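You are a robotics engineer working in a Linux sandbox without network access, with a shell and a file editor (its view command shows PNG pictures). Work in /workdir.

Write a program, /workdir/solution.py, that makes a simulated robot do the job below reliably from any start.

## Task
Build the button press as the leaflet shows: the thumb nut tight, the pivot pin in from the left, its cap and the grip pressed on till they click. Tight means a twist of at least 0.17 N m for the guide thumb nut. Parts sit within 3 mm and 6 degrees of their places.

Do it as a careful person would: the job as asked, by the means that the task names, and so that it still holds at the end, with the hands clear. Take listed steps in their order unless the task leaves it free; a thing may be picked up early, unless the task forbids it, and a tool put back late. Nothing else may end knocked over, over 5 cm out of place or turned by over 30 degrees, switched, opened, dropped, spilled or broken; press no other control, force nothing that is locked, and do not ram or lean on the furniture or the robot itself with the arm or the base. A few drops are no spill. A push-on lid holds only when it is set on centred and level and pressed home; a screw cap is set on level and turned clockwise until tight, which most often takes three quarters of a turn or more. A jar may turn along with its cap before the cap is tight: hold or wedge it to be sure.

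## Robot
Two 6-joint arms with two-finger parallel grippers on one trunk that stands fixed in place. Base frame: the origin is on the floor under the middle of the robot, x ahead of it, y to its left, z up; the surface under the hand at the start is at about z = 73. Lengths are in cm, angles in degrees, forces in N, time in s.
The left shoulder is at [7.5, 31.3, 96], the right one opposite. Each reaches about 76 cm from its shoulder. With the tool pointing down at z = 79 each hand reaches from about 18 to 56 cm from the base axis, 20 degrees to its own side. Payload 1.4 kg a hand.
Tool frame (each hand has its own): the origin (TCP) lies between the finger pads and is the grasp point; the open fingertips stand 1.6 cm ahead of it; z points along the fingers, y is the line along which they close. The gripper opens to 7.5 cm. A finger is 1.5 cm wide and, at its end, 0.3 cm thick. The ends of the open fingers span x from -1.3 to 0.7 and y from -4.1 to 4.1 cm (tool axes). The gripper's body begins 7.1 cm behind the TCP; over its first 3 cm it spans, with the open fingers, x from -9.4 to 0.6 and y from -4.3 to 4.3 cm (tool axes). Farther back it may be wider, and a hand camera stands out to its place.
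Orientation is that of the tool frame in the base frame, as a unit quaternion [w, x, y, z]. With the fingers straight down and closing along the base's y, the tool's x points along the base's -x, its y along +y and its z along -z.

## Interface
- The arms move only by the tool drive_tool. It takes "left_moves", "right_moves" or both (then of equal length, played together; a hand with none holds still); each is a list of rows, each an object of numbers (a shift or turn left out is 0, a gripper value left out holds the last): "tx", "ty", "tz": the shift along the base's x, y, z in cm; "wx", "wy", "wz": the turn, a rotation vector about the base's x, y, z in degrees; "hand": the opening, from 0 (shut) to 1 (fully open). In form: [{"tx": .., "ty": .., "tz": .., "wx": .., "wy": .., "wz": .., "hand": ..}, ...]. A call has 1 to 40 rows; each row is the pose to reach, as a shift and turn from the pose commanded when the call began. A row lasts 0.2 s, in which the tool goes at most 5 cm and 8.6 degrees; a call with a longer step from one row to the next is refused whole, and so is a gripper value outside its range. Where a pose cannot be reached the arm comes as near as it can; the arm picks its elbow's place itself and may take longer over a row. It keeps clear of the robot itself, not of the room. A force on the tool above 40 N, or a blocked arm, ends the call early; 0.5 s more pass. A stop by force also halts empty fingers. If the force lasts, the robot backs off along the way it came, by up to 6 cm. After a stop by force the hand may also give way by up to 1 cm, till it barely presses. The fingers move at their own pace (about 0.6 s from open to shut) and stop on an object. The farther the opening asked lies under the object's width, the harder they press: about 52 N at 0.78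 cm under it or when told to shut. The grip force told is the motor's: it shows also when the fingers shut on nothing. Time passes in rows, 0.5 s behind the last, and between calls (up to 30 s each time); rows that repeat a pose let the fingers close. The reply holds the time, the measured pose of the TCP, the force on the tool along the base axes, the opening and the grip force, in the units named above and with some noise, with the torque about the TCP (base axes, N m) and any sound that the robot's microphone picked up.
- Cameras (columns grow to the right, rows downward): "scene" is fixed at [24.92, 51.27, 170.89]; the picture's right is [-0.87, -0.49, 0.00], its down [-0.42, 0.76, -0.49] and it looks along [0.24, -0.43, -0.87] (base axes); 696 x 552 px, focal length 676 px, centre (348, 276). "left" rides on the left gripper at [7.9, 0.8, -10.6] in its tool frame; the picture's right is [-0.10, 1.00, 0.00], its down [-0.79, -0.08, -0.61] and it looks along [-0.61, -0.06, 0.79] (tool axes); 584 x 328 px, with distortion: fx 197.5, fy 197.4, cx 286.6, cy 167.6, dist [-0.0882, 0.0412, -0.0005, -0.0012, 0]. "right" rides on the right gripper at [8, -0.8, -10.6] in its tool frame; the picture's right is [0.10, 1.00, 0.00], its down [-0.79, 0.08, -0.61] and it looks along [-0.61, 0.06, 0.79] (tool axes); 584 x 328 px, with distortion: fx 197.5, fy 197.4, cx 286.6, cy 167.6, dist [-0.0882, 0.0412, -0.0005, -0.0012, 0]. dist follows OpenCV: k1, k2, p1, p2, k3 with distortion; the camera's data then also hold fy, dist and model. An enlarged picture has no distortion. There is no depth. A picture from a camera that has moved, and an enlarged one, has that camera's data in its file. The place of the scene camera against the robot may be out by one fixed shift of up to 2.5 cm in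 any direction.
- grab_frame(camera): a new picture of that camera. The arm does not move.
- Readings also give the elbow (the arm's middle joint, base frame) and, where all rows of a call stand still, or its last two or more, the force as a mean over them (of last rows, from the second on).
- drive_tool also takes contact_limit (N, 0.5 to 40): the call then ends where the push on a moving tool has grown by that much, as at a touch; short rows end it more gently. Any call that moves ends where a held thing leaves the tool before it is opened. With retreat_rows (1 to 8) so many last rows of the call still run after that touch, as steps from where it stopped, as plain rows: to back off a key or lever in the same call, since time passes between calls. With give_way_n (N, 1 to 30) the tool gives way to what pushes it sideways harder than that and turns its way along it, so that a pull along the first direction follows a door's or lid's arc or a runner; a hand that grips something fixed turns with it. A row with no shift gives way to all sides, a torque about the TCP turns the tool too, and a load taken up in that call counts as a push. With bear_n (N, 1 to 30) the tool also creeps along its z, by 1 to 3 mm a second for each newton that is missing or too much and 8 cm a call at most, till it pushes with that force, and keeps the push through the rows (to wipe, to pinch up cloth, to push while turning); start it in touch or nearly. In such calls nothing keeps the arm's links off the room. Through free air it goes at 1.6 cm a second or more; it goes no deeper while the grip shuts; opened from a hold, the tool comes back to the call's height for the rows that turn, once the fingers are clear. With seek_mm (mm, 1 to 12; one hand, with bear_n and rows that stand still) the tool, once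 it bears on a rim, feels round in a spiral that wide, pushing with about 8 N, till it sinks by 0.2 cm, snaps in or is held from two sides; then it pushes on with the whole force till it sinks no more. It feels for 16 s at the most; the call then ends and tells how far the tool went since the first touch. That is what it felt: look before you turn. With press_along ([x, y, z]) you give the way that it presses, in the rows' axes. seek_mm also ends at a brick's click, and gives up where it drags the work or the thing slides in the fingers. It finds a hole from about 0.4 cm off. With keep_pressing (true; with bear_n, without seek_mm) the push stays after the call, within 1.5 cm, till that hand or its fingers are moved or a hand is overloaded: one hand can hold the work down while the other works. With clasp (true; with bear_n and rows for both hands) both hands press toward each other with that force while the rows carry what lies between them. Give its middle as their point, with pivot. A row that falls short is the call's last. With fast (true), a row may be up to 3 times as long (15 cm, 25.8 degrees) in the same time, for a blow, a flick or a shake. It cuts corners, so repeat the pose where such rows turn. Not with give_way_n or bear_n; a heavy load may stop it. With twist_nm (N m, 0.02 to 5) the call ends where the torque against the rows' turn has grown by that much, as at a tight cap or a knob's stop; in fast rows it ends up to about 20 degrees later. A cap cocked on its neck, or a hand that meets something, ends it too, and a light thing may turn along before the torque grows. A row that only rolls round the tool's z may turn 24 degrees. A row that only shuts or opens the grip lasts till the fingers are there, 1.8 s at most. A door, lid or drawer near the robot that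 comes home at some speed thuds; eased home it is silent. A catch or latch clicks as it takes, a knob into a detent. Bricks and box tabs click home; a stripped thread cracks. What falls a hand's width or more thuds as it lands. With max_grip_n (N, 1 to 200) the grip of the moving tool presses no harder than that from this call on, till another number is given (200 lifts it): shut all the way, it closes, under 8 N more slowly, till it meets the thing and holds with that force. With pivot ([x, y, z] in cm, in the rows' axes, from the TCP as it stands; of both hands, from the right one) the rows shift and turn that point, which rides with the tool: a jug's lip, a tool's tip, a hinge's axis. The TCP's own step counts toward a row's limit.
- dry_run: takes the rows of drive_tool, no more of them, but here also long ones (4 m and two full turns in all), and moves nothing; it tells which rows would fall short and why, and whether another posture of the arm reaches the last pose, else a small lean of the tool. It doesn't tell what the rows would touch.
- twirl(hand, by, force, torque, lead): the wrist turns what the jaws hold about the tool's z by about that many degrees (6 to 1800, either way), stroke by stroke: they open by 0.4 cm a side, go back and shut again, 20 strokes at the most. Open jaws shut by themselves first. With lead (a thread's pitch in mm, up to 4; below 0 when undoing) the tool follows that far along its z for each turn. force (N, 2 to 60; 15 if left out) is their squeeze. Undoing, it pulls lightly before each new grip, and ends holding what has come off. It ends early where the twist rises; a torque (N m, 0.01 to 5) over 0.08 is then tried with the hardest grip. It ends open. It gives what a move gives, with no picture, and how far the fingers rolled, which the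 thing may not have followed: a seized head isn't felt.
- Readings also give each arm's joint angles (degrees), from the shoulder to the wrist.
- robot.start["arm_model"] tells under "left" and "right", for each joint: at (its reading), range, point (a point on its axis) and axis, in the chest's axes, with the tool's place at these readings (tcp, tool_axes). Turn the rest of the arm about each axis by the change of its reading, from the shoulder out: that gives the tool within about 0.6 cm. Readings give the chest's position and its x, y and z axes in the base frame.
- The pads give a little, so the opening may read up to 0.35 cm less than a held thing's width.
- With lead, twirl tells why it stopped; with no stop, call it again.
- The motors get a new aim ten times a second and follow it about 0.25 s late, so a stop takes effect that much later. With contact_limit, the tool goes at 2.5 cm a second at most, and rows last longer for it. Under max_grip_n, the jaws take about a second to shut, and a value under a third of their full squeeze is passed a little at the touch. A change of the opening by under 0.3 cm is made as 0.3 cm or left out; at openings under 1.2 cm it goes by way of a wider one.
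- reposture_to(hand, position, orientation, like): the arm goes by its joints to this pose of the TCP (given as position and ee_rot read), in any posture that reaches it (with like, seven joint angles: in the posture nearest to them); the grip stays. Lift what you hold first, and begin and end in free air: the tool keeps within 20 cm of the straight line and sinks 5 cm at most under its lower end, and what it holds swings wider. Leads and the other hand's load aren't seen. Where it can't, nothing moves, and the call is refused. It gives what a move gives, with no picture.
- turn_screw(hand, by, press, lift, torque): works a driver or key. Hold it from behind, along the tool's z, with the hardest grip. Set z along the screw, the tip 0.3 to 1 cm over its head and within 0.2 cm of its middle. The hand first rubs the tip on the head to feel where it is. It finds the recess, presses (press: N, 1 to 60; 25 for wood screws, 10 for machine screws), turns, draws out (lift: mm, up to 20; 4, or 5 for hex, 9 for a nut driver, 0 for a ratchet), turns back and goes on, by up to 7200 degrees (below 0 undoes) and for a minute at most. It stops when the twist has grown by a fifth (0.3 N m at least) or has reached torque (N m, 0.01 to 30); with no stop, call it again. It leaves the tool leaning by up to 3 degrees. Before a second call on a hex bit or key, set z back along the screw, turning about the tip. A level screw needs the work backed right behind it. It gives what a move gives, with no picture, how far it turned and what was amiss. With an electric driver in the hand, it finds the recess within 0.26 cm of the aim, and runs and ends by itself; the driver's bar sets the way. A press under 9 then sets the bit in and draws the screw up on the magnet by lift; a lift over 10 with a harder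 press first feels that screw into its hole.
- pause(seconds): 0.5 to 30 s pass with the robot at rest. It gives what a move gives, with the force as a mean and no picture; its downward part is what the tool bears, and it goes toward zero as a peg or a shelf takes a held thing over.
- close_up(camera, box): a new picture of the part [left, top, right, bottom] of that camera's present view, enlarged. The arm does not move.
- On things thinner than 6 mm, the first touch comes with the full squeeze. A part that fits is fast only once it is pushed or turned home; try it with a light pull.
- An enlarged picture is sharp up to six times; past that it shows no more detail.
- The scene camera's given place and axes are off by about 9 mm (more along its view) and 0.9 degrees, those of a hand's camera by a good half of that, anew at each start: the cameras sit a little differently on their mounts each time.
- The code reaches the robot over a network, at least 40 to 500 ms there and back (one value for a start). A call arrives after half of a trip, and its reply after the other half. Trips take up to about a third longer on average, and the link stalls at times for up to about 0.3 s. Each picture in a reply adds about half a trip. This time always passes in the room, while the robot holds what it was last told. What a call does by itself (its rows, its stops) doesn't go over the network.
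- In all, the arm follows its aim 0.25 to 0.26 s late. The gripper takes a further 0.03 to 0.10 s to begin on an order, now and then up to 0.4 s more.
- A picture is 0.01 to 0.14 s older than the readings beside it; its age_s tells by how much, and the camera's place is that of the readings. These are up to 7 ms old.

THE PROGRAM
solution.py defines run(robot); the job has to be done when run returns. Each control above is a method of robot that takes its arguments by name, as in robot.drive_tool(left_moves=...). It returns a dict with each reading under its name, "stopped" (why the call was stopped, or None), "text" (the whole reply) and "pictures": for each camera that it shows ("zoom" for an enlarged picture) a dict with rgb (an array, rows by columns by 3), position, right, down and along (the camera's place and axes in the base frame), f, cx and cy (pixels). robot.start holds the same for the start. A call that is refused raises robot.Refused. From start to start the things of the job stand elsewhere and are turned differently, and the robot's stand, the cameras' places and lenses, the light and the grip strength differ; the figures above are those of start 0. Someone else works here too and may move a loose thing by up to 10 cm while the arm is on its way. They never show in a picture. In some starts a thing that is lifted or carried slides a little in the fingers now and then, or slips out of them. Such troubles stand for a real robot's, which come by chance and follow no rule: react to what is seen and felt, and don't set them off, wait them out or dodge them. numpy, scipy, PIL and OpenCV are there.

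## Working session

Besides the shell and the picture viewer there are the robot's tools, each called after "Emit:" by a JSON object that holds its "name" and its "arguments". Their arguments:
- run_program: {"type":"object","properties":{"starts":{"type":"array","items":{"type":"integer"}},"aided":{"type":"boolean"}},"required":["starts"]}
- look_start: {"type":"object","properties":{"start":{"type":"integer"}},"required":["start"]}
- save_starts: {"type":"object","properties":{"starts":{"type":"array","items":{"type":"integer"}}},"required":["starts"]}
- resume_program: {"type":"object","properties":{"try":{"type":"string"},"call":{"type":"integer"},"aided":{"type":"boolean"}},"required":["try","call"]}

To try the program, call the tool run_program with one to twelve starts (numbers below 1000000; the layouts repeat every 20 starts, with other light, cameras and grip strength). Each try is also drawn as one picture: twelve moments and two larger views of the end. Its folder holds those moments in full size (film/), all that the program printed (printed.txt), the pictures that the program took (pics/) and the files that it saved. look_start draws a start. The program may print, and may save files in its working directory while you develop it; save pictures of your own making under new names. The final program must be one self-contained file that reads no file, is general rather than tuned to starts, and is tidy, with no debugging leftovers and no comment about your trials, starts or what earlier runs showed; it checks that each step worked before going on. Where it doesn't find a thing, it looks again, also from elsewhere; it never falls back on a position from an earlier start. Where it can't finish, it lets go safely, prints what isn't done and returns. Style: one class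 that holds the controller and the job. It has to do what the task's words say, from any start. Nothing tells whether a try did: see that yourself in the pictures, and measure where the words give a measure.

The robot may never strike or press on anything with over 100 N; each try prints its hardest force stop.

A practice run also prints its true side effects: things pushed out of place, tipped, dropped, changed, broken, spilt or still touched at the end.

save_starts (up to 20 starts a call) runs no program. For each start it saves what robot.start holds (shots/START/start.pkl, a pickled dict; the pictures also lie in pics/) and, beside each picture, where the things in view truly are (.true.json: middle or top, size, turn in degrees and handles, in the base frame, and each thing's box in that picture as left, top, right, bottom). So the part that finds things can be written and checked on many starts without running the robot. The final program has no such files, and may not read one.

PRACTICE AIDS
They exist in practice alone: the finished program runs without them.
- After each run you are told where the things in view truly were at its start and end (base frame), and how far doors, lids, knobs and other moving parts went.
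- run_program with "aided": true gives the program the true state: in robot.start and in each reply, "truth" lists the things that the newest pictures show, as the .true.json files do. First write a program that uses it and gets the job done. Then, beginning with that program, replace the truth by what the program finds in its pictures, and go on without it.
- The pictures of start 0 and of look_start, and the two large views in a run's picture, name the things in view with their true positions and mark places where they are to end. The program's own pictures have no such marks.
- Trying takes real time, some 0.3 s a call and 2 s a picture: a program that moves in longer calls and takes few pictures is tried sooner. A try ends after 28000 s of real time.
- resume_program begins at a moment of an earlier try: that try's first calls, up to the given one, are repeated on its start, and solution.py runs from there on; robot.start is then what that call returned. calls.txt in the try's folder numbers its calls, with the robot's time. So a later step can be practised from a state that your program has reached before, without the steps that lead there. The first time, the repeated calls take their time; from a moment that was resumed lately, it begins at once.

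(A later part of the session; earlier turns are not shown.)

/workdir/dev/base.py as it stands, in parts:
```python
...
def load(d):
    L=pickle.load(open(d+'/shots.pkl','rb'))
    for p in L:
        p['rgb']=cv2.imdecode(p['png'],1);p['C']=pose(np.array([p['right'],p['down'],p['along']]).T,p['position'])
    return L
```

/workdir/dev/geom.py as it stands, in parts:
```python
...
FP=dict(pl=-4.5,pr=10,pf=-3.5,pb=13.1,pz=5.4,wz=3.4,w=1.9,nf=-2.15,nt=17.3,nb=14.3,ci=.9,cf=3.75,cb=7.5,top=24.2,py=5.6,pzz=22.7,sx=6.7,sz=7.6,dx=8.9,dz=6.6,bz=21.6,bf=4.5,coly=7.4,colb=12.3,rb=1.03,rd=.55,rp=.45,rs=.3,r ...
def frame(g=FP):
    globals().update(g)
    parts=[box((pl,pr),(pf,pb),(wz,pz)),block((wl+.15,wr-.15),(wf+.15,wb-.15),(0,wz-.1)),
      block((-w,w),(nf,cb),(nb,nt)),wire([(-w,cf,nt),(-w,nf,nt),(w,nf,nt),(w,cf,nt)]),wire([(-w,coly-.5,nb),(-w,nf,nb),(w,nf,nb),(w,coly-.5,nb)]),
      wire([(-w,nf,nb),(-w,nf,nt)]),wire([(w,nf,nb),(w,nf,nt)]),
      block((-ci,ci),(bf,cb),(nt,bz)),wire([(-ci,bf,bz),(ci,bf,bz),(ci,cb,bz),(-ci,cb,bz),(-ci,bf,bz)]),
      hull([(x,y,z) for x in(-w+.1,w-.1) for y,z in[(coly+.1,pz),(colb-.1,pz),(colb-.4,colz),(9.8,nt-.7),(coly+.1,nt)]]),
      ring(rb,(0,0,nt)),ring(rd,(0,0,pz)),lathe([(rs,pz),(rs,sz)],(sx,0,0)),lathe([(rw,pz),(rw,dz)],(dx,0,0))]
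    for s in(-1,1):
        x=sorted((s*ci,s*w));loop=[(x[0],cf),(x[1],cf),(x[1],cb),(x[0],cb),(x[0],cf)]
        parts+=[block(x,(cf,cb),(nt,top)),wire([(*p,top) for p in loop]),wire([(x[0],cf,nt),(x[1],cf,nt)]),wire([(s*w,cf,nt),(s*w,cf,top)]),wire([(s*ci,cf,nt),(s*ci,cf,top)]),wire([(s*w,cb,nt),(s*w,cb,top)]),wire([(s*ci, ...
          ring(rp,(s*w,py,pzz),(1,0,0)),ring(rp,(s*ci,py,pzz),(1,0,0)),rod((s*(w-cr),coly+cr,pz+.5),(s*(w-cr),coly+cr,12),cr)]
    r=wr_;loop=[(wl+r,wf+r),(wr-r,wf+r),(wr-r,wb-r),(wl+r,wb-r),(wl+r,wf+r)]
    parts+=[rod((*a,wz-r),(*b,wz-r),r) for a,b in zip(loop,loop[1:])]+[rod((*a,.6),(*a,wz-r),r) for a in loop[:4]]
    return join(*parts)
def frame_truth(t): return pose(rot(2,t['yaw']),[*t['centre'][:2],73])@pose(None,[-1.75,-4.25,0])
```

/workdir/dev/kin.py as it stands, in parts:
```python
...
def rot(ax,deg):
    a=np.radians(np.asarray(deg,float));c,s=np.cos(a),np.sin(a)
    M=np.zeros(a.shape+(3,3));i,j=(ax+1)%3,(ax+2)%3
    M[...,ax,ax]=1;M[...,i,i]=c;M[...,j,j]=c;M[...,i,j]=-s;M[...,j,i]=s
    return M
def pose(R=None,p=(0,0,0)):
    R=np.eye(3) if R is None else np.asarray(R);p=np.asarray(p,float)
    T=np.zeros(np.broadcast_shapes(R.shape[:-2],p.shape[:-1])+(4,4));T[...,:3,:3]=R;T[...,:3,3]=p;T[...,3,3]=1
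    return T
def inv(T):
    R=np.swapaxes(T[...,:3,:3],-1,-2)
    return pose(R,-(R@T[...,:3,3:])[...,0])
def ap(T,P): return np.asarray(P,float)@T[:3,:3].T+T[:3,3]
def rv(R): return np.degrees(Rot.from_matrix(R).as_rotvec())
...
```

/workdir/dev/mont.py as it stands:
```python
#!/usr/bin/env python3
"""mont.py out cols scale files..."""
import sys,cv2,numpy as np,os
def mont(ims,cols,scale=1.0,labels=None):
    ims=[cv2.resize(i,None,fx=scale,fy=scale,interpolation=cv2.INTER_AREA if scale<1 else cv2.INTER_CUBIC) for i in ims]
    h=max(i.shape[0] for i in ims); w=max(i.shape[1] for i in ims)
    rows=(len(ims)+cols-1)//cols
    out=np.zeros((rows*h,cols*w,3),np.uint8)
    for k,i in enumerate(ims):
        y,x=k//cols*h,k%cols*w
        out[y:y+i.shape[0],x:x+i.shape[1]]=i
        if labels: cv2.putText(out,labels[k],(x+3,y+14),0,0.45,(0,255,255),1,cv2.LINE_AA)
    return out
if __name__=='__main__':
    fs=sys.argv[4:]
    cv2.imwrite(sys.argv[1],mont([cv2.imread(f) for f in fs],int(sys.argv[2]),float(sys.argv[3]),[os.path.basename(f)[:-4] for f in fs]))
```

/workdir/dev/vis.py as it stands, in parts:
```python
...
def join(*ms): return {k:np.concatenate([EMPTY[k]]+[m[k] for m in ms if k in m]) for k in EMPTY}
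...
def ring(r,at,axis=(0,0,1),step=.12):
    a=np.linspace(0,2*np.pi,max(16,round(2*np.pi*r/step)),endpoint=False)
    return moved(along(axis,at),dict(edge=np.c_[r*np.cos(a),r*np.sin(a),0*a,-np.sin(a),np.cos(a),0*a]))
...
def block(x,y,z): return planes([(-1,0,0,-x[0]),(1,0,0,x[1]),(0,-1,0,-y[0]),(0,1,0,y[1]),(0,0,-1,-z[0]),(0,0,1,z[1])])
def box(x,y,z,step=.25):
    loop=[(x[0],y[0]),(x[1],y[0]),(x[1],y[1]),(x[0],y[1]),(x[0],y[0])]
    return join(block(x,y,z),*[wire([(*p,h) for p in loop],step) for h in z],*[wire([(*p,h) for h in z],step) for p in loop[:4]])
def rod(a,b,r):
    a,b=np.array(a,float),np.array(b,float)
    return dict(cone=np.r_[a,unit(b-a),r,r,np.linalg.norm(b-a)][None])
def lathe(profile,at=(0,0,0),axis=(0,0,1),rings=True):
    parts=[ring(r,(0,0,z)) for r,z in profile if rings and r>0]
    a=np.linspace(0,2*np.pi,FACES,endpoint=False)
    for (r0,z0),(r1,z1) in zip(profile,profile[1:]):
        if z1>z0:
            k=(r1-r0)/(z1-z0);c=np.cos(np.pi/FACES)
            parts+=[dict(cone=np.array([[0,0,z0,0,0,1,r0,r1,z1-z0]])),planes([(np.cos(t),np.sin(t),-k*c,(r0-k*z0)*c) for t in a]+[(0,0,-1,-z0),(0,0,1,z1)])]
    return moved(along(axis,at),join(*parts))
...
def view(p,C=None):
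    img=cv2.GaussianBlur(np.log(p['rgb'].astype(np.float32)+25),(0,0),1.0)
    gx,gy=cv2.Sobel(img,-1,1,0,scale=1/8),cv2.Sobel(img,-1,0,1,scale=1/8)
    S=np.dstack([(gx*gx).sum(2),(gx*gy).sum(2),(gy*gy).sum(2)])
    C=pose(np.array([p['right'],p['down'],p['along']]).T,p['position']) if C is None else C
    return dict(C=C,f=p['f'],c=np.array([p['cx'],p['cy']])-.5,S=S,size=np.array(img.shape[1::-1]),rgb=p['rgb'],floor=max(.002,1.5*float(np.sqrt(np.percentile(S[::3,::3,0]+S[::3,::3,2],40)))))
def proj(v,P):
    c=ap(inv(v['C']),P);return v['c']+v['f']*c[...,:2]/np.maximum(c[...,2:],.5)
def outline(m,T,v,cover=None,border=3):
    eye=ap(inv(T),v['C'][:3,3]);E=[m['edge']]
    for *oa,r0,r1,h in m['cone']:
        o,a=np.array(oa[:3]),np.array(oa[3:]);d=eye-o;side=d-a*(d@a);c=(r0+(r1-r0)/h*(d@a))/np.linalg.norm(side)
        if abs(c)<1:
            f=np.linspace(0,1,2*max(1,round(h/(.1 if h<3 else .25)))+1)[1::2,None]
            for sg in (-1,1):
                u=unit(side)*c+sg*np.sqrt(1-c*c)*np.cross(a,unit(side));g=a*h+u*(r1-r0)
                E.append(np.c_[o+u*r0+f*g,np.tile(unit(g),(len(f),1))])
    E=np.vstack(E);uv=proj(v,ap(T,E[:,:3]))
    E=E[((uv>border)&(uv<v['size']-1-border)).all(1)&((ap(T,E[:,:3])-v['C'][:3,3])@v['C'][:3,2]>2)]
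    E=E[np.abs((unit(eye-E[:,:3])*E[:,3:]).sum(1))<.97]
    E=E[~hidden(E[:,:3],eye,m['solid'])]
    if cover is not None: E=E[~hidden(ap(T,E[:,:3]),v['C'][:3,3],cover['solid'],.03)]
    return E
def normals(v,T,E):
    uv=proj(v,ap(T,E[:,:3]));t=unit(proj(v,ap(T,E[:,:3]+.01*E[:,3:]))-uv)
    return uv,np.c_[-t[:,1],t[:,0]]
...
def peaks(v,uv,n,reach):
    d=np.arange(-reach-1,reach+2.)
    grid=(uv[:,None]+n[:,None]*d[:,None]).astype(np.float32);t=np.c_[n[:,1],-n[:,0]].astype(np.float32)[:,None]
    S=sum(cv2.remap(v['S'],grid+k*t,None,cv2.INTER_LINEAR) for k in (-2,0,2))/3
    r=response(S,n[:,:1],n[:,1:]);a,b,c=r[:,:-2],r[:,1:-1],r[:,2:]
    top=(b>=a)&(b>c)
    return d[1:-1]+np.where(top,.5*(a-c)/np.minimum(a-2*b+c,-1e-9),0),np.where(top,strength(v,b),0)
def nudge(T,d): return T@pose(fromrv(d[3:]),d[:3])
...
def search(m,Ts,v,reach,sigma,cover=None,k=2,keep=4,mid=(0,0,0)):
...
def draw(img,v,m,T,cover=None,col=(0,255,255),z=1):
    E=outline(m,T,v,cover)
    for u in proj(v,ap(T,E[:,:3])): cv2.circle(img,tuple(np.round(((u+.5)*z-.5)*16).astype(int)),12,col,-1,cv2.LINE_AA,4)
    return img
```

View /tmp/a.png

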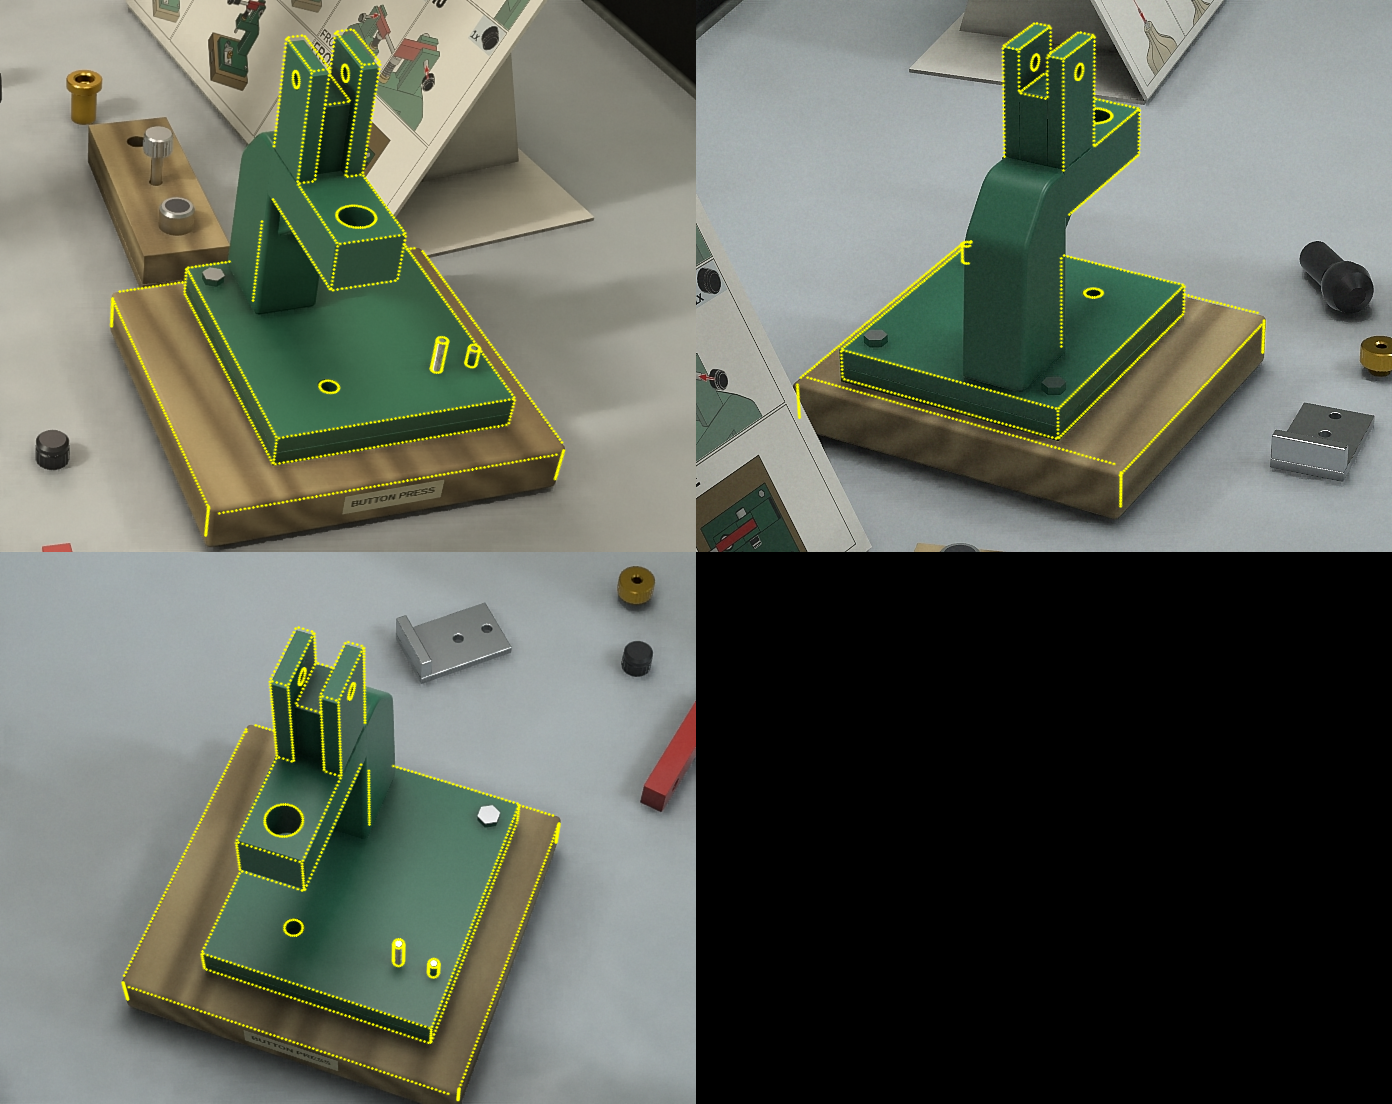

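Emit:
{"name": "run_program", "arguments": {"starts": [4,9,11,12,15,18], "aided": true}}

```text
start 4: the program ran to its end; ended at 10 s after 17 calls; force stops 0; side effects: none; picture: runs/010_start4/film.png
truly, at the start (base frame, cm): press frame middle [52.7, -7.7, 85.1], turned 168.0 degrees; lower die middle [55.6, 12.5, 76.4], turned -73.0 degrees; guide bush middle [37.9, 23.2, 74.8], turned -123.0 degrees; return spring middle [35.0, 4.1, 74.2], turned -68.0 degrees; press ram middle [67.5, 24.3, 78.0], turned -103.0 degrees; press lever middle [36.9, -27.3, 74.0], turned 2.0 degrees; pivot pin middle [53.9, 17.8, 77.0], turned -73.0 degrees; edge guide middle [72.0, -46.7, 74.1], turned 36.0 degrees; pivot cap middle [54.9, -26.8, 73.8], turned 25.0 degrees; lever grip middle [58.3, -35.4, 74.4], turned -27.0 degrees; guide thumb nut middle [45.7, -26.8, 73.9], turned -115.0 degrees
truly, at the end (base frame, cm): press frame middle [52.7, -7.7, 85.1], turned 168.0 degrees; lower die middle [55.6, 12.5, 76.4], turned -73.0 degrees; guide bush middle [37.9, 23.2, 74.8], turned -123.0 degrees; return spring middle [35.0, 4.1, 74.2], turned -68.0 degrees; press ram middle [67.5, 24.3, 78.0], turned -103.0 degrees; press lever middle [36.9, -27.3, 74.0], turned 2.0 degrees; pivot pin middle [53.9, 17.8, 77.0], turned -73.0 degrees; edge guide middle [72.0, -46.7, 74.1], turned 36.0 degrees; pivot cap middle [54.9, -26.8, 73.8], turned 25.0 degrees; lever grip middle [58.3, -35.4, 74.4], turned -27.0 degrees; guide thumb nut middle [45.7, -26.8, 73.9], turned -115.0 degrees

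start 9: the program ran to its end; ended at 16 s after 18 calls; force stops 0; side effects: none; picture: runs/010_start9/film.png
truly, at the start (base frame, cm): press frame middle [62.0, -15.2, 85.1], turned -19.0 degrees; lower die middle [51.5, 6.7, 76.4], turned -73.0 degrees; guide bush middle [36.7, 31.6, 74.8], turned -108.0 degrees; return spring middle [37.0, 15.2, 74.2], turned -69.0 degrees; press ram middle [32.7, 25.1, 78.0], turned -40.0 degrees; press lever middle [37.0, -31.6, 74.0], turned -13.0 degrees; pivot pin middle [49.8, 12.0, 77.0], turned -73.0 degrees; edge guide middle [61.1, -42.3, 74.1], turned -95.0 degrees; pivot cap middle [44.8, -9.8, 73.8], turned 96.0 degrees; lever grip middle [53.1, -51.1, 74.4], turned 3.0 degrees; guide thumb nut middle [56.3, -33.6, 73.9], turned 155.0 degrees; die block middle [49.8, 12.0, 74.6], turned -73.0 degrees
truly, at the end (base frame, cm): press frame middle [62.0, -15.2, 85.1], turned -19.0 degrees; lower die middle [51.5, 6.7, 76.4], turned -73.0 degrees; guide bush middle [36.7, 31.6, 74.8], turned -108.0 degrees; return spring middle [37.0, 15.2, 74.2], turned -69.0 degrees; press ram middle [32.7, 25.1, 78.0], turned -40.0 degrees; press lever middle [37.0, -31.6, 74.0], turned -13.0 degrees; pivot pin middle [49.8, 12.0, 77.0], turned -73.0 degrees; edge guide middle [61.1, -42.3, 74.1], turned -95.0 degrees; pivot cap middle [44.8, -9.8, 73.8], turned 96.0 degrees; lever grip middle [53.1, -51.1, 74.4], turned 3.0 degrees; guide thumb nut middle [56.3, -33.6, 73.9], turned 155.0 degrees

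start 11: the program ran to its end; ended at 14 s after 17 calls; force stops 0; side effects: none; picture: runs/010_start11/film.png
truly, at the start (base frame, cm): press frame middle [65.4, -14.0, 85.1], turned -92.0 degrees; lower die middle [55.7, 18.9, 76.4], turned -104.0 degrees; guide bush middle [38.1, 18.3, 74.8], turned -114.0 degrees; return spring middle [42.3, -9.7, 74.2], turned -27.0 degrees; press ram middle [62.5, 28.8, 78.0], turned -42.0 degrees; press lever middle [32.5, -24.1, 74.0], turned -6.0 degrees; pivot pin middle [57.1, 24.2, 77.0], turned -104.0 degrees; edge guide middle [53.4, 7.2, 74.1], turned -171.0 degrees; pivot cap middle [37.0, -14.0, 73.8], turned 0.0 degrees; lever grip middle [59.0, -41.0, 74.4], turned 118.0 degrees; guide thumb nut middle [48.3, -20.8, 73.9], turned -177.0 degrees; torn waist middle [39.0, -76.0, 74.7], turned -90.0 degrees
truly, at the end (base frame, cm): press frame middle [65.4, -14.0, 85.1], turned -92.0 degrees; lower die middle [55.7, 18.9, 76.4], turned -104.0 degrees; guide bush middle [38.1, 18.3, 74.8], turned -114.0 degrees; return spring middle [42.3, -9.7, 74.2], turned -27.0 degrees; press ram middle [62.5, 28.8, 78.0], turned -42.0 degrees; press lever middle [32.5, -24.1, 74.0], turned -6.0 degrees; pivot pin middle [57.1, 24.2, 77.0], turned -104.0 degrees; edge guide middle [53.4, 7.2, 74.1], turned -171.0 degrees; pivot cap middle [37.0, -14.0, 73.8], turned 0.0 degrees; lever grip middle [59.0, -41.0, 74.4], turned 118.0 degrees; guide thumb nut middle [48.3, -20.8, 73.9], turned -177.0 degrees

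start 12: the program ran to its end; ended at 12 s after 18 calls; force stops 0; side effects: none; picture: runs/010_start12/film.png
truly, at the start (base frame, cm): press frame middle [54.0, -9.7, 85.1], turned -91.0 degrees; lower die middle [47.6, 16.0, 76.4], turned -117.0 degrees; guide bush middle [38.1, 2.4, 74.8], turned 161.0 degrees; return spring middle [53.1, 6.9, 74.2], turned -116.0 degrees; press ram middle [59.6, 26.8, 78.0], turned 88.0 degrees; press lever middle [41.1, -35.8, 74.0], turned -2.0 degrees; pivot pin middle [50.1, 20.9, 77.0], turned -117.0 degrees; edge guide middle [59.1, -28.4, 74.1], turned 142.0 degrees; pivot cap middle [42.8, -23.5, 73.8], turned -103.0 degrees; lever grip middle [51.7, -53.9, 74.4], turned -112.0 degrees; guide thumb nut middle [58.4, -36.2, 73.9], turned -70.0 degrees; die block middle [50.1, 20.9, 74.6], turned -117.0 degrees; pink coat button middle [61.2, 53.2, 74.2], turned 146.0 degrees; blue coat button middle [61.3, 57.5, 74.2], turned -82.0 degrees
truly, at the end (base frame, cm): press frame middle [54.0, -9.7, 85.1], turned -91.0 degrees; lower die middle [47.6, 16.0, 76.4], turned -117.0 degrees; guide bush middle [38.1, 2.4, 74.8], turned 161.0 degrees; return spring middle [53.1, 6.9, 74.2], turned -116.0 degrees; press ram middle [59.6, 26.8, 78.0], turned 88.0 degrees; press lever middle [41.1, -35.8, 74.0], turned -2.0 degrees; pivot pin middle [50.1, 20.9, 77.0], turned -117.0 degrees; edge guide middle [59.1, -28.4, 74.1], turned 142.0 degrees; pivot cap middle [42.8, -23.5, 73.8], turned -103.0 degrees; lever grip middle [51.7, -53.9, 74.4], turned -112.0 degrees; guide thumb nut middle [58.4, -36.2, 73.9], turned -70.0 degrees

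start 15: the program ran to its end; ended at 10 s after 17 calls; force stops 0; side effects: none; picture: runs/010_start15/film.png
truly, at the start (base frame, cm): press frame middle [52.6, -16.3, 85.1], turned -79.0 degrees; lower die middle [45.0, 1.7, 76.4], turned -114.0 degrees; guide bush middle [45.9, 20.4, 74.8], turned -98.0 degrees; return spring middle [60.1, 26.6, 74.2], turned 177.0 degrees; press ram middle [58.4, 13.9, 78.0], turned -147.0 degrees; press lever middle [34.6, -44.0, 74.0], turned 17.0 degrees; pivot pin middle [47.3, 6.7, 77.0], turned -114.0 degrees; edge guide middle [44.2, -37.2, 74.1], turned 140.0 degrees; pivot cap middle [66.5, -33.7, 73.8], turned 165.0 degrees; lever grip middle [58.5, -42.4, 74.4], turned 90.0 degrees; guide thumb nut middle [53.4, -33.8, 73.9], turned 26.0 degrees; pink coat button middle [61.2, 43.2, 74.2], turned 146.0 degrees; blue coat button middle [61.3, 47.5, 74.2], turned -82.0 degrees; black coat button middle [65.5, 43.1, 74.2], turned 12.0 degrees; teal coat button middle [65.3, 47.4, 74.2], turned -28.0 degrees
truly, at the end (base frame, cm): press frame middle [52.6, -16.3, 85.1], turned -79.0 degrees; lower die middle [45.0, 1.7, 76.4], turned -114.0 degrees; guide bush middle [45.9, 20.4, 74.8], turned -98.0 degrees; return spring middle [60.1, 26.6, 74.2], turned 177.0 degrees; press ram middle [58.4, 13.9, 78.0], turned -147.0 degrees; press lever middle [34.6, -44.0, 74.0], turned 17.0 degrees; pivot pin middle [47.3, 6.7, 77.0], turned -114.0 degrees; edge guide middle [44.2, -37.2, 74.1], turned 140.0 degrees; lever grip middle [58.5, -42.4, 74.4], turned 90.0 degrees; guide thumb nut middle [53.4, -33.8, 73.9], turned 26.0 degrees

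start 18: the program ran to its end; ended at 17 s after 18 calls; force stops 0; side effects: none; picture: runs/010_start18/film.png
truly, at the start (base frame, cm): press frame middle [53.6, -2.4, 85.1], turned -102.0 degrees; lower die middle [49.3, 17.4, 76.4], turned -82.0 degrees; guide bush middle [36.8, 33.0, 74.8], turned 23.0 degrees; return spring middle [46.7, 36.9, 74.2], turned -70.0 degrees; press ram middle [51.6, 29.2, 78.0], turned -165.0 degrees; press lever middle [39.0, -27.8, 74.0], turned 2.0 degrees; pivot pin middle [48.6, 22.8, 77.0], turned -82.0 degrees; edge guide middle [60.3, -23.8, 74.1], turned -103.0 degrees; pivot cap middle [44.7, -29.8, 73.8], turned 30.0 degrees; lever grip middle [51.6, -43.5, 74.4], turned 59.0 degrees; guide thumb nut middle [32.1, -35.0, 73.9], turned -27.0 degrees; torn waist middle [39.0, -76.0, 74.7], turned -90.0 degrees; die block middle [48.6, 22.8, 74.6], turned -82.0 degrees; pink coat button middle [61.2, 58.2, 74.2], turned 146.0 degrees
truly, at the end (base frame, cm): press frame middle [53.6, -2.4, 85.1], turned -102.0 degrees; lower die middle [49.3, 17.4, 76.4], turned -82.0 degrees; guide bush middle [36.8, 33.0, 74.8], turned 23.0 degrees; return spring middle [46.7, 36.9, 74.2], turned -70.0 degrees; press ram middle [51.6, 29.2, 78.0], turned -165.0 degrees; press lever middle [39.0, -27.8, 74.0], turned 2.0 degrees; pivot pin middle [48.6, 22.8, 77.0], turned -82.0 degrees; edge guide middle [60.3, -23.8, 74.1], turned -103.0 degrees; pivot cap middle [44.7, -29.8, 73.8], turned 30.0 degrees; lever grip middle [51.6, -43.5, 74.4], turned 59.0 degrees; guide thumb nut middle [32.1, -35.0, 73.9], turned -27.0 degrees
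```

```bash
cd /workdir; python3 - <<'E'
s=open('dev/vis.py').read()
s=s.replace("""def outline(m,T,v,cover=None,border=3):
    eye=ap(inv(T),v['C'][:3,3]);E=[m['edge']]
""","""def contour(m,eye):
    E=[m['edge']]
""")
s=s.replace("""    E=np.vstack(E);uv=proj(v,ap(T,E[:,:3]))
""","""    return np.vstack(E)
def outline(m,T,v,cover=None,border=3):
    eye=ap(inv(T),v['C'][:3,3]);E=contour(m,eye);uv=proj(v,ap(T,E[:,:3]))
""")
open('dev/vis.py','w').write(s)
E
cat > dev/ba.py <<'E'
from vis import *
from scipy.spatial import cKDTree
def bundle(build,par,free,groups,sigma,widths=(3,2,1.5,1,1,1),ps=.3):
    """groups: list of dict(T,views,cover). returns par"""
    par=dict(par);p0=dict(par);n=len(free)
    for g in groups: g.setdefault('prior',g['T'].copy())
    for w in widths:
        m=build(par);ms=[build({**par,k:par[k]+1e-4}) for k in free]
        N=n+6*len(groups);H=np.zeros((N,N));G=np.zeros(N);sc=[]
        H[:n,:n]=np.eye(n)/ps**2;G[:n]=[(p0[k]-par[k])/ps**2 for k in free]
        for gi,g in enumerate(groups):
            T=g['T'];idx=np.r_[:n,n+6*gi:n+6*gi+6];W=1/np.asarray(g.get('sigma',sigma),float)**2;D=inv(g['prior'])@T
            H[idx[n:],idx[n:]]+=W;G[idx[n:]]-=W*np.r_[D[:3,3],rv(D[:3,:3])];s=[]
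            for v in g['views']:
                E=outline(m,T,v,g.get('cover'))
                if len(E)<5: continue
                eye=ap(inv(T),v['C'][:3,3]);A=contour(m,eye);ii=cKDTree(A).query(E)[1]
                uv,nn=normals(v,T,E);off,st=peaks(v,uv,nn,int(2.5*w+2));like=st*np.exp(-.5*(off/w)**2);k=like.argmax(1);i=np.arange(len(k));e,like=off[i,k],like[i,k]
                M=inv(v['C'])@T;c=ap(M,E[:,:3]);Jt=(np.c_[nn,-(nn*c[:,:2]).sum(1)/c[:,2]]*v['f']/c[:,2:])@M[:3,:3]
                Jp=[]
                for mm in ms:
                    B=contour(mm,eye);jj=ii if len(B)==len(A) else cKDTree(B).query(E)[1]
                    Jp.append(np.clip((B[jj,:3]-E[:,:3])/1e-4,-2,2).__mul__(Jt).sum(1))
                J=np.c_[np.array(Jp).T.reshape(len(E),n),Jt,np.radians(np.cross(E[:,:3],Jt))];wt=like/w**2*.3
                H[np.ix_(idx,idx)]+=J.T@(J*wt[:,None]);G[idx]+=J.T@(wt*e);s+=list(like)
            g['score']=np.mean(s) if s else 0
        d=np.linalg.solve(H,G)
        for k,x in zip(free,d): par[k]+=x
        for gi,g in enumerate(groups): g['T']=nudge(g['T'],d[n+6*gi:n+6*gi+6])
    sd=np.sqrt(np.diag(np.linalg.inv(H)))
    print(' '.join(f'{k}={par[k]:.3f}({s:.3f})' for k,s in zip(free,sd)));print('scores',np.array([g['score'] for g in groups]))
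    return par
E
cat > /tmp/v.py <<'E'
import sys,glob; sys.path.insert(0,'/workdir/dev')
from base import *
from geom import *
from ba import *
from mont import mont
m=frame();G=[];Ls=[]
for d in glob.glob('runs/005*')+glob.glob('runs/010*'):
    L=load(d);Ls.append(L)
    vs=[view(p) for p in L if p['tag'].startswith('frame')];T=frame_truth(L[1]['truth']['press frame'])
    T1,sc,n,H=search(m,[T],vs[0],120,[3,3,3,2,2,2],mid=(0,4,10))
    G.append(dict(T=T1,prior=T,views=vs[:4],d=d))
fixed=['wl','wr','top','colb','colz','cr','wf','wb']
par=bundle(frame,FP,[k for k in FP if k not in fixed],G,[2,2,2,2,2,2],widths=(4,3,3,2,2,1.5,1,1,1))
for g in G: print(g['d'],(inv(g['prior'])@g['T'])[:3,3],rv((inv(g['prior'])@g['T'])[:3,:3]))
names=['lower die','guide bush','return spring','press ram','pivot pin','pivot cap','guide thumb nut','edge guide','lever grip','press lever']
ims=[]
for d in ['runs/005_start10','runs/010_start11']:
  L=load(d);g=[g for g in G if g['d']==d][0]
  for n in names:
    p=[p for p in L if p['tag']==n][0];v=view(p);t=p['truth'][n]
    P=ap(g['T']@inv(g['prior']),t['centre']);u=proj(v,P);r=max(t['size'])*.62*v['f']/np.linalg.norm(P-v['C'][:3,3])+12
    ims.append(cv2.resize(cv2.getRectSubPix(p['rgb'][:,:,::-1].copy(),(int(2*r),int(2*r)),tuple(map(float,u))),(320,320),interpolation=cv2.INTER_CUBIC))
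cv2.imwrite('/tmp/a.png',mont(ims,5))
E
python3 /tmp/v.py
```

```text
pl=-4.513(0.002) pr=10.023(0.003) pf=-3.509(0.002) pb=13.042(0.004) pz=5.689(0.007) wz=3.510(0.008) w=1.952(0.002) nf=-2.087(0.003) nt=17.531(0.005) nb=14.516(0.006) ci=0.891(0.002) cf=3.636(0.003) cb=7.392(0.005) py=5.513(0.006) pzz=22.870(0.007) sx=6.655(0.004) sz=7.819(0.012) dx=8.846(0.005) dz=6.655(0.013) bz=21.736(0.010) bf=4.358(0.014) coly=7.259(0.007) rb=1.044(0.002) rd=0.641(0.002) rp=0.447(0.004) rs=0.215(0.003) rw=0.301(0.003) wr_=0.160(0.003)
scores [0.57 0.62 0.64 0.63 0.71 0.69 0.69 0.61 0.64]
runs/005_start10 [ 1.99 -2.46  2.19] [-0.68 -0.05  0.49]
runs/005_start0 [-0.3  -0.04  0.71] [ 0.06  0.08 -0.72]
runs/005_start16 [-0.18  0.58  1.51] [ 0.03 -0.27  0.42]
runs/010_start18 [0.67 2.97 3.1 ] [ 0.75 -0.74  0.21]
runs/010_start4 [1.23 1.63 1.83] [ 0.76 -0.31  1.56]
runs/010_start15 [-0.85  1.72  0.57] [0.24 0.66 0.6 ]
runs/010_start12 [1.53 0.17 0.15] [-0.35 -0.72  1.23]
runs/010_start9 [ 2.36 -0.32  0.67] [-0.21  0.1   0.36]
runs/010_start11 [-0.23 -2.    1.4 ] [-0.33  0.26 -0.11]
```

View /tmp/a.png

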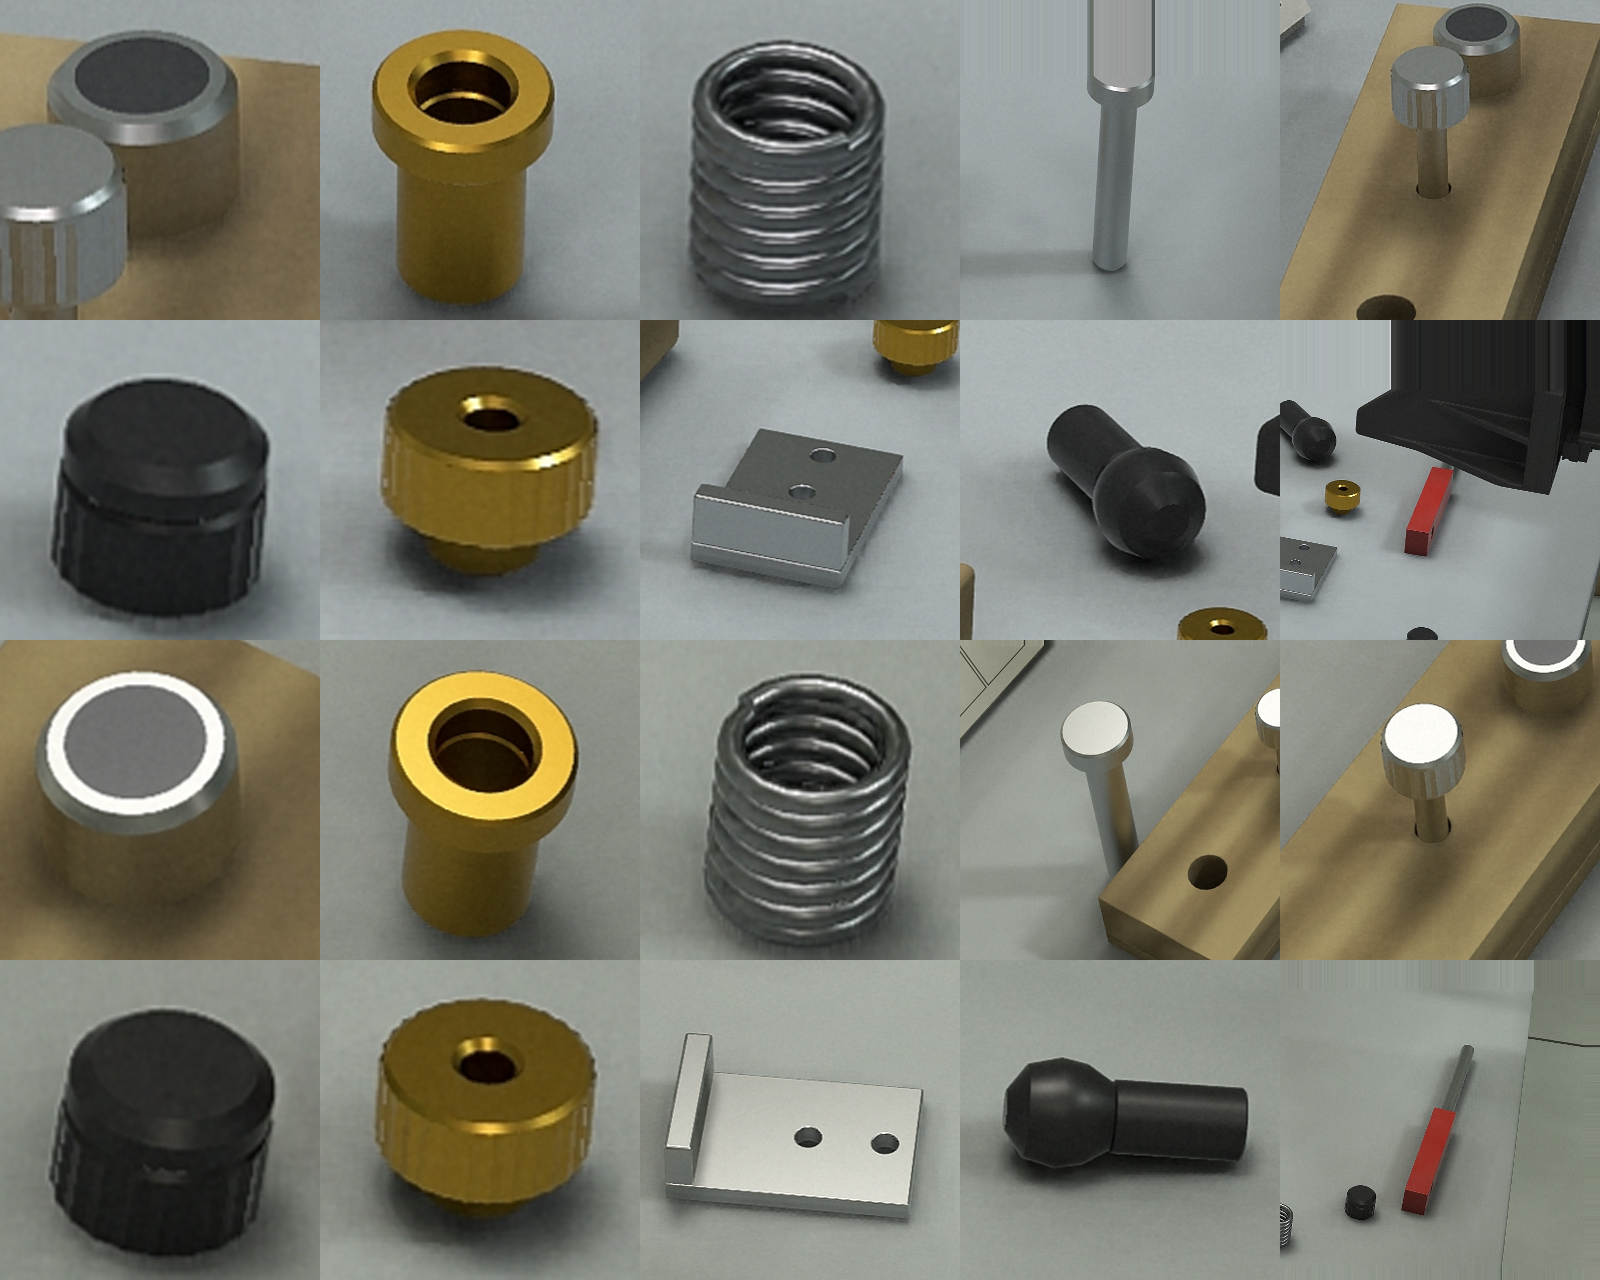

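```bash
cd /workdir; python3 - <<'E'
s=open('dev/geom.py').read()
import re
s=s.replace(s[s.index('FP='):s.index('def frame(')],"FP=dict(pl=-4.5,pr=10,pf=-3.5,pb=13.0,pz=5.7,wz=3.5,w=1.95,nf=-2.1,nt=17.5,nb=14.5,ci=.9,cf=3.62,cb=7.38,top=24.2,py=5.5,pzz=22.85,sx=6.64,sz=7.8,dx=8.83,dz=6.65,bz=21.7,bf=4.35,coly=7.25,colb=12.5,rb=1.04,rd=.64,rp=.44,rs=.25,rw=.3,wl=-9,wr=12.5,wf=-6,wb=14.5,wr_=.3,cr=.5,colz=13.5,w0=0)\n")
s=s.replace("block((wl+.15,wr-.15),(wf+.15,wb-.15),(0,wz-.1))","block((wl+.05,wr-.05),(wf+.05,wb-.05),(w0+.2,wz-.06))")
s=s.replace("[rod((*a,.6),(*a,wz-r),r) for a in loop[:4]]","[rod((*a,w0+r),(*b,w0+r),r) for a,b in zip(loop,loop[1:])]")
s+='''
PP={'lower die':dict(rs=.6,z1=1.1,r=1.2,z2=2.53,rt=1.03,h=2.7,rd=.85),
'guide bush':dict(r0=.9,c0=.1,rs=1.0,z1=3.0,r=1.4,z2=3.52,rt=1.32,h=3.6,rc=.8,rb=.64,zb=3.44),
'return spring':dict(r=1.08,ri=.8,h=2.3,z0=.1,rm=.95),
'press ram':dict(r0=.5,c0=.1,rs=.6,z1=9.0,r=1.3,z2=9.9,rt=1.2,h=10),
'pivot pin':dict(rs=.4,z1=5.0,r=1.0,z2=6.3,rt=.9,h=6.4),
'pivot cap':dict(r=1.0,z1=1.05,rg=.95,z2=1.5,rt=.75,h=1.7),
'guide thumb nut':dict(rs=.7,z1=.7,r=1.23,z2=1.8,rt=1.15,h=1.9,rc=.4,rb=.3),
'edge guide':dict(x0=-3.45,x1=3.45,w=2.2,t=.5,xf=-2.75,h=2.2,a=.4,b=2.6,ra=.38,rb=.38),
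'lever grip':dict(r=1.1,z1=4.0,r2=1.55,z2=4.8,r3=1.65,z3=5.6,r4=1.35,z4=6.6,r5=.55,h=7.2,rb=.6),
'press lever':dict(w=.8,t=1.0,z0=-9.4,z1=.3,r=.5,z2=9.2,r3=.35,z3=9.4,zh=-7.5,rh=.44,yh=0)}
def part(n,g):
    globals().update(g)
    if n=='lower die': return join(lathe([(r,z1),(r,z2),(rt,h)]),ring(rd,(0,0,h)))
    if n=='guide bush': return join(lathe([(r0,0),(rs,c0),(rs,z1)]),lathe([(r,z1),(r,z2),(rt,h)]),ring(rc,(0,0,h)))
    if n=='return spring': return join(lathe([(r,z0),(r,h)]),ring(ri,(0,0,h+.01)))
    if n=='press ram': return lathe([(r0,0),(rs,c0),(rs,z1),(r,z1),(r,z2),(rt,h)])
    if n=='pivot pin': return lathe([(rs,2.4),(rs,z1),(r,z1),(r,z2),(rt,h)])
    if n=='pivot cap': return lathe([(r,0),(r,z1),(rg,z1),(rg,z2),(rt,h)])
    if n=='guide thumb nut': return join(lathe([(rs,0),(rs,z1),(r,z1),(r,z2),(rt,h)]),ring(rc,(0,0,h)))
    if n=='edge guide': return join(box((x0,x1),(-w,w),(0,t),.15),box((x0,xf),(-w,w),(t,h),.15),ring(ra,(a,0,t)),ring(rb,(b,0,t)))
    if n=='lever grip': return join(lathe([(r,0),(r,z1),(r2,z2),(r3,z3),(r4,z4),(r5,h)]),ring(rb,(0,0,0)))
    if n=='press lever': return join(box((-w,w),(-t,t),(z0,z1),.2),lathe([(r,z1),(r,z2),(r3,z3)]),ring(rh,(w,yh,zh),(1,0,0)),ring(rh,(-w,yh,zh),(1,0,0)))
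'''
open('dev/geom.py','w').write(s)
E
cat > /tmp/v.py <<'E'
import sys,glob; sys.path.insert(0,'/workdir/dev')
from base import *
from geom import *
from ba import *
from mont import mont
m=frame();G=[]
for d in sorted(glob.glob('runs/005*')+glob.glob('runs/010*')):
    L=load(d)
    vs=[view(p) for p in L if p['tag'].startswith('frame')];T=frame_truth(L[1]['truth']['press frame'])
    T1,sc,n,H=search(m,[T],vs[0],120,[3,3,3,2,2,2],mid=(0,4,10))
    G.append(dict(T=T1,prior=T,views=vs[:4],d=d,L=L))
fixed=['pl','pr','top','colb','colz','cr','pf']
par=bundle(frame,FP,[k for k in FP if k not in fixed],G,[2,2,2,2,2,2],widths=(4,3,3,2,2,1.5,1,1,1))
ims=[]
for n in PP:
    gs=[];mm=part(n,PP[n])
    for g in G:
        ps=[p for p in g['L'] if p['tag']==n]
        if not ps: continue
        p=ps[0];t=p['truth'][n];v=view(p);v['C']=g['prior']@inv(g['T'])@v['C']
        if n=='press lever': Ts=[pose(rot(2,t['yaw']+k)@rot(0,90),t['centre']) for k in(0,)];sg=[1,.05,1,.3,2,.3]
        elif n=='lever grip': Ts=[pose(rot(2,k)@rot(1,84),t['centre'])@pose(None,[0,0,-3.6]) for k in range(0,360,5)];sg=[.05,1,1,5,2,1]
        else: Ts=[pose(rot(2,t['yaw']),[*t['centre'][:2],t['foot_top_z'][0]])];sg=[1,1,.05,.3,.3,2]
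        T,sc,k,H=search(mm,Ts,v,40,sg)
        if sc>.3: gs.append(dict(T=T,views=[v],sigma=sg,d=g['d'],t=t))
    print(n);fx={'lower die':['h','rs'],'press lever':['z0'],'edge guide':['x0'],'lever grip':[]}.get(n,['h'])
    par=bundle(lambda q:part(n,q),PP[n],[k for k in PP[n] if k not in fx],gs,None,widths=(3,3,2,2,1.5,1,1,1),ps=.1)
    if n=='lever grip': print([(g['t']['yaw'],round(np.degrees(np.arctan2(g['T'][1,2],g['T'][0,2]))),round(np.degrees(np.arccos(g['T'][2,2])),1),round(g['T'][2,3],2)) for g in gs])
    mm=part(n,par)
    for g in gs[:2]:
        v=g['views'][0];u=proj(v,ap(g['T'],mm['edge'][:,:3]));c=(u.min(0)+u.max(0))/2;r=int((u.max(0)-u.min(0)).max()/2+8);x,y=np.maximum(c.astype(int)-r,0)
        z=320/(2*r);im=draw(cv2.resize(v['rgb'][:,:,::-1],None,fx=z,fy=z,interpolation=cv2.INTER_CUBIC),v,mm,g['T'],z=z)
        ims.append(im[int(y*z):int(y*z)+320,int(x*z):int(x*z)+320])
cv2.imwrite('/tmp/a.png',mont(ims,5))
E
python3 /tmp/v.py
```

```text
pb=13.011(0.005) pz=5.720(0.008) wz=3.548(0.009) w=1.949(0.002) nf=-2.085(0.003) nt=17.540(0.005) nb=14.535(0.006) ci=0.888(0.002) cf=3.621(0.003) cb=7.367(0.005) py=5.492(0.006) pzz=22.874(0.007) sx=6.640(0.004) sz=7.846(0.012) dx=8.826(0.005) dz=6.683(0.013) bz=21.742(0.010) bf=4.339(0.014) coly=7.244(0.007) rb=1.042(0.002) rd=0.639(0.002) rp=0.445(0.004) rs=0.214(0.003) rw=0.300(0.003) wl=-8.979(0.004) wr=12.469(0.004) wf=-5.984(0.003) wb=14.482(0.006) wr_=0.172(0.003) w0=0.382(0.011)
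scores [0.63 0.63 0.67 0.67 0.74 0.7  0.64 0.72 0.68]
lower die
z1=1.067(0.012) r=1.192(0.002) z2=2.462(0.007) rt=1.054(0.003) rd=0.843(0.003)
scores [0.72 0.6  0.74 0.72 0.68 0.71 0.7  0.82 0.69]
guide bush
r0=0.970(0.005) c0=0.040(0.011) rs=0.983(0.003) z1=2.867(0.010) r=1.396(0.002) z2=3.512(0.007) rt=1.325(0.002) rc=0.852(0.003) rb=0.640(0.100) zb=3.440(0.100)
scores [0.8  0.82 0.81 0.81 0.86 0.83 0.76 0.8 ]
return spring
r=1.078(0.002) ri=0.838(0.003) z0=0.120(0.014) rm=0.950(0.100)
scores [0.76 0.65 0.66 0.69 0.7  0.65 0.73 0.77 0.67]
press ram
r0=0.539(0.027) c0=0.195(0.029) rs=0.695(0.002) z1=8.993(0.011) r=1.300(0.002) z2=9.882(0.008) rt=1.203(0.002)
scores [0.84 0.76 0.73 0.81 0.78 0.63 0.79 0.7 ]
pivot pin
rs=0.394(0.004) z1=5.015(0.012) r=1.014(0.003) z2=6.288(0.009) rt=0.904(0.003)
scores [0.66 0.6  0.68 0.64 0.69 0.63 0.48 0.68 0.59]
pivot cap
r=1.014(0.003) z1=1.004(0.009) rg=0.999(0.003) z2=1.454(0.008) rt=0.801(0.004)
scores [0.76 0.75 0.8  0.72 0.82 0.71 0.89 0.73]
guide thumb nut
rs=0.638(0.012) z1=0.750(0.008) r=1.265(0.002) z2=1.804(0.006) rt=1.174(0.004) rc=0.432(0.005) rb=0.300(0.100)
scores [0.76 0.79 0.81 0.8  0.83 0.77 0.73 0.87 0.75]
edge guide
x1=3.457(0.007) w=2.194(0.003) t=0.544(0.007) xf=-2.735(0.006) h=2.163(0.009) a=0.351(0.009) b=2.562(0.009) ra=0.383(0.006) rb=0.382(0.006)
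scores [0.72 0.67 0.69 0.64 0.66 0.69 0.66 0.76 0.5 ]
lever grip
r=1.093(0.003) z1=4.029(0.007) r2=1.505(0.007) z2=4.862(0.014) r3=1.648(0.004) z3=5.535(0.013) r4=1.394(0.005) z4=6.613(0.007) r5=0.581(0.009) h=7.204(0.008) rb=0.626(0.016)
scores [0.61 0.63 0.59 0.55 0.59 0.57 0.49 0.71 0.59]
[(68.0, -159, np.float64(83.8), np.float64(74.05)), (-54.0, 125, np.float64(84.0), np.float64(74.05)), (118.0, 20, np.float64(83.5), np.float64(74.05)), (118.0, 17, np.float64(84.0), np.float64(74.03)), (-112.0, 119, np.float64(83.8), np.float64(74.0)), (90.0, -154, np.float64(84.6), np.float64(74.02)), (59.0, -51, np.float64(84.0), np.float64(74.03)), (-27.0, 89, np.float64(83.6), np.float64(74.02)), (3.0, 105, np.float64(83.9), np.float64(74.0))]
press lever
w=0.796(0.002) t=0.983(0.006) z1=0.160(0.016) r=0.493(0.003) z2=9.231(0.025) r3=0.358(0.020) z3=9.395(0.030) zh=-7.613(0.022) rh=0.463(0.014) yh=-0.005(0.024)
scores [0.83 0.61 0.67 0.72 0.89 0.7  0.77 0.81 0.82]
```

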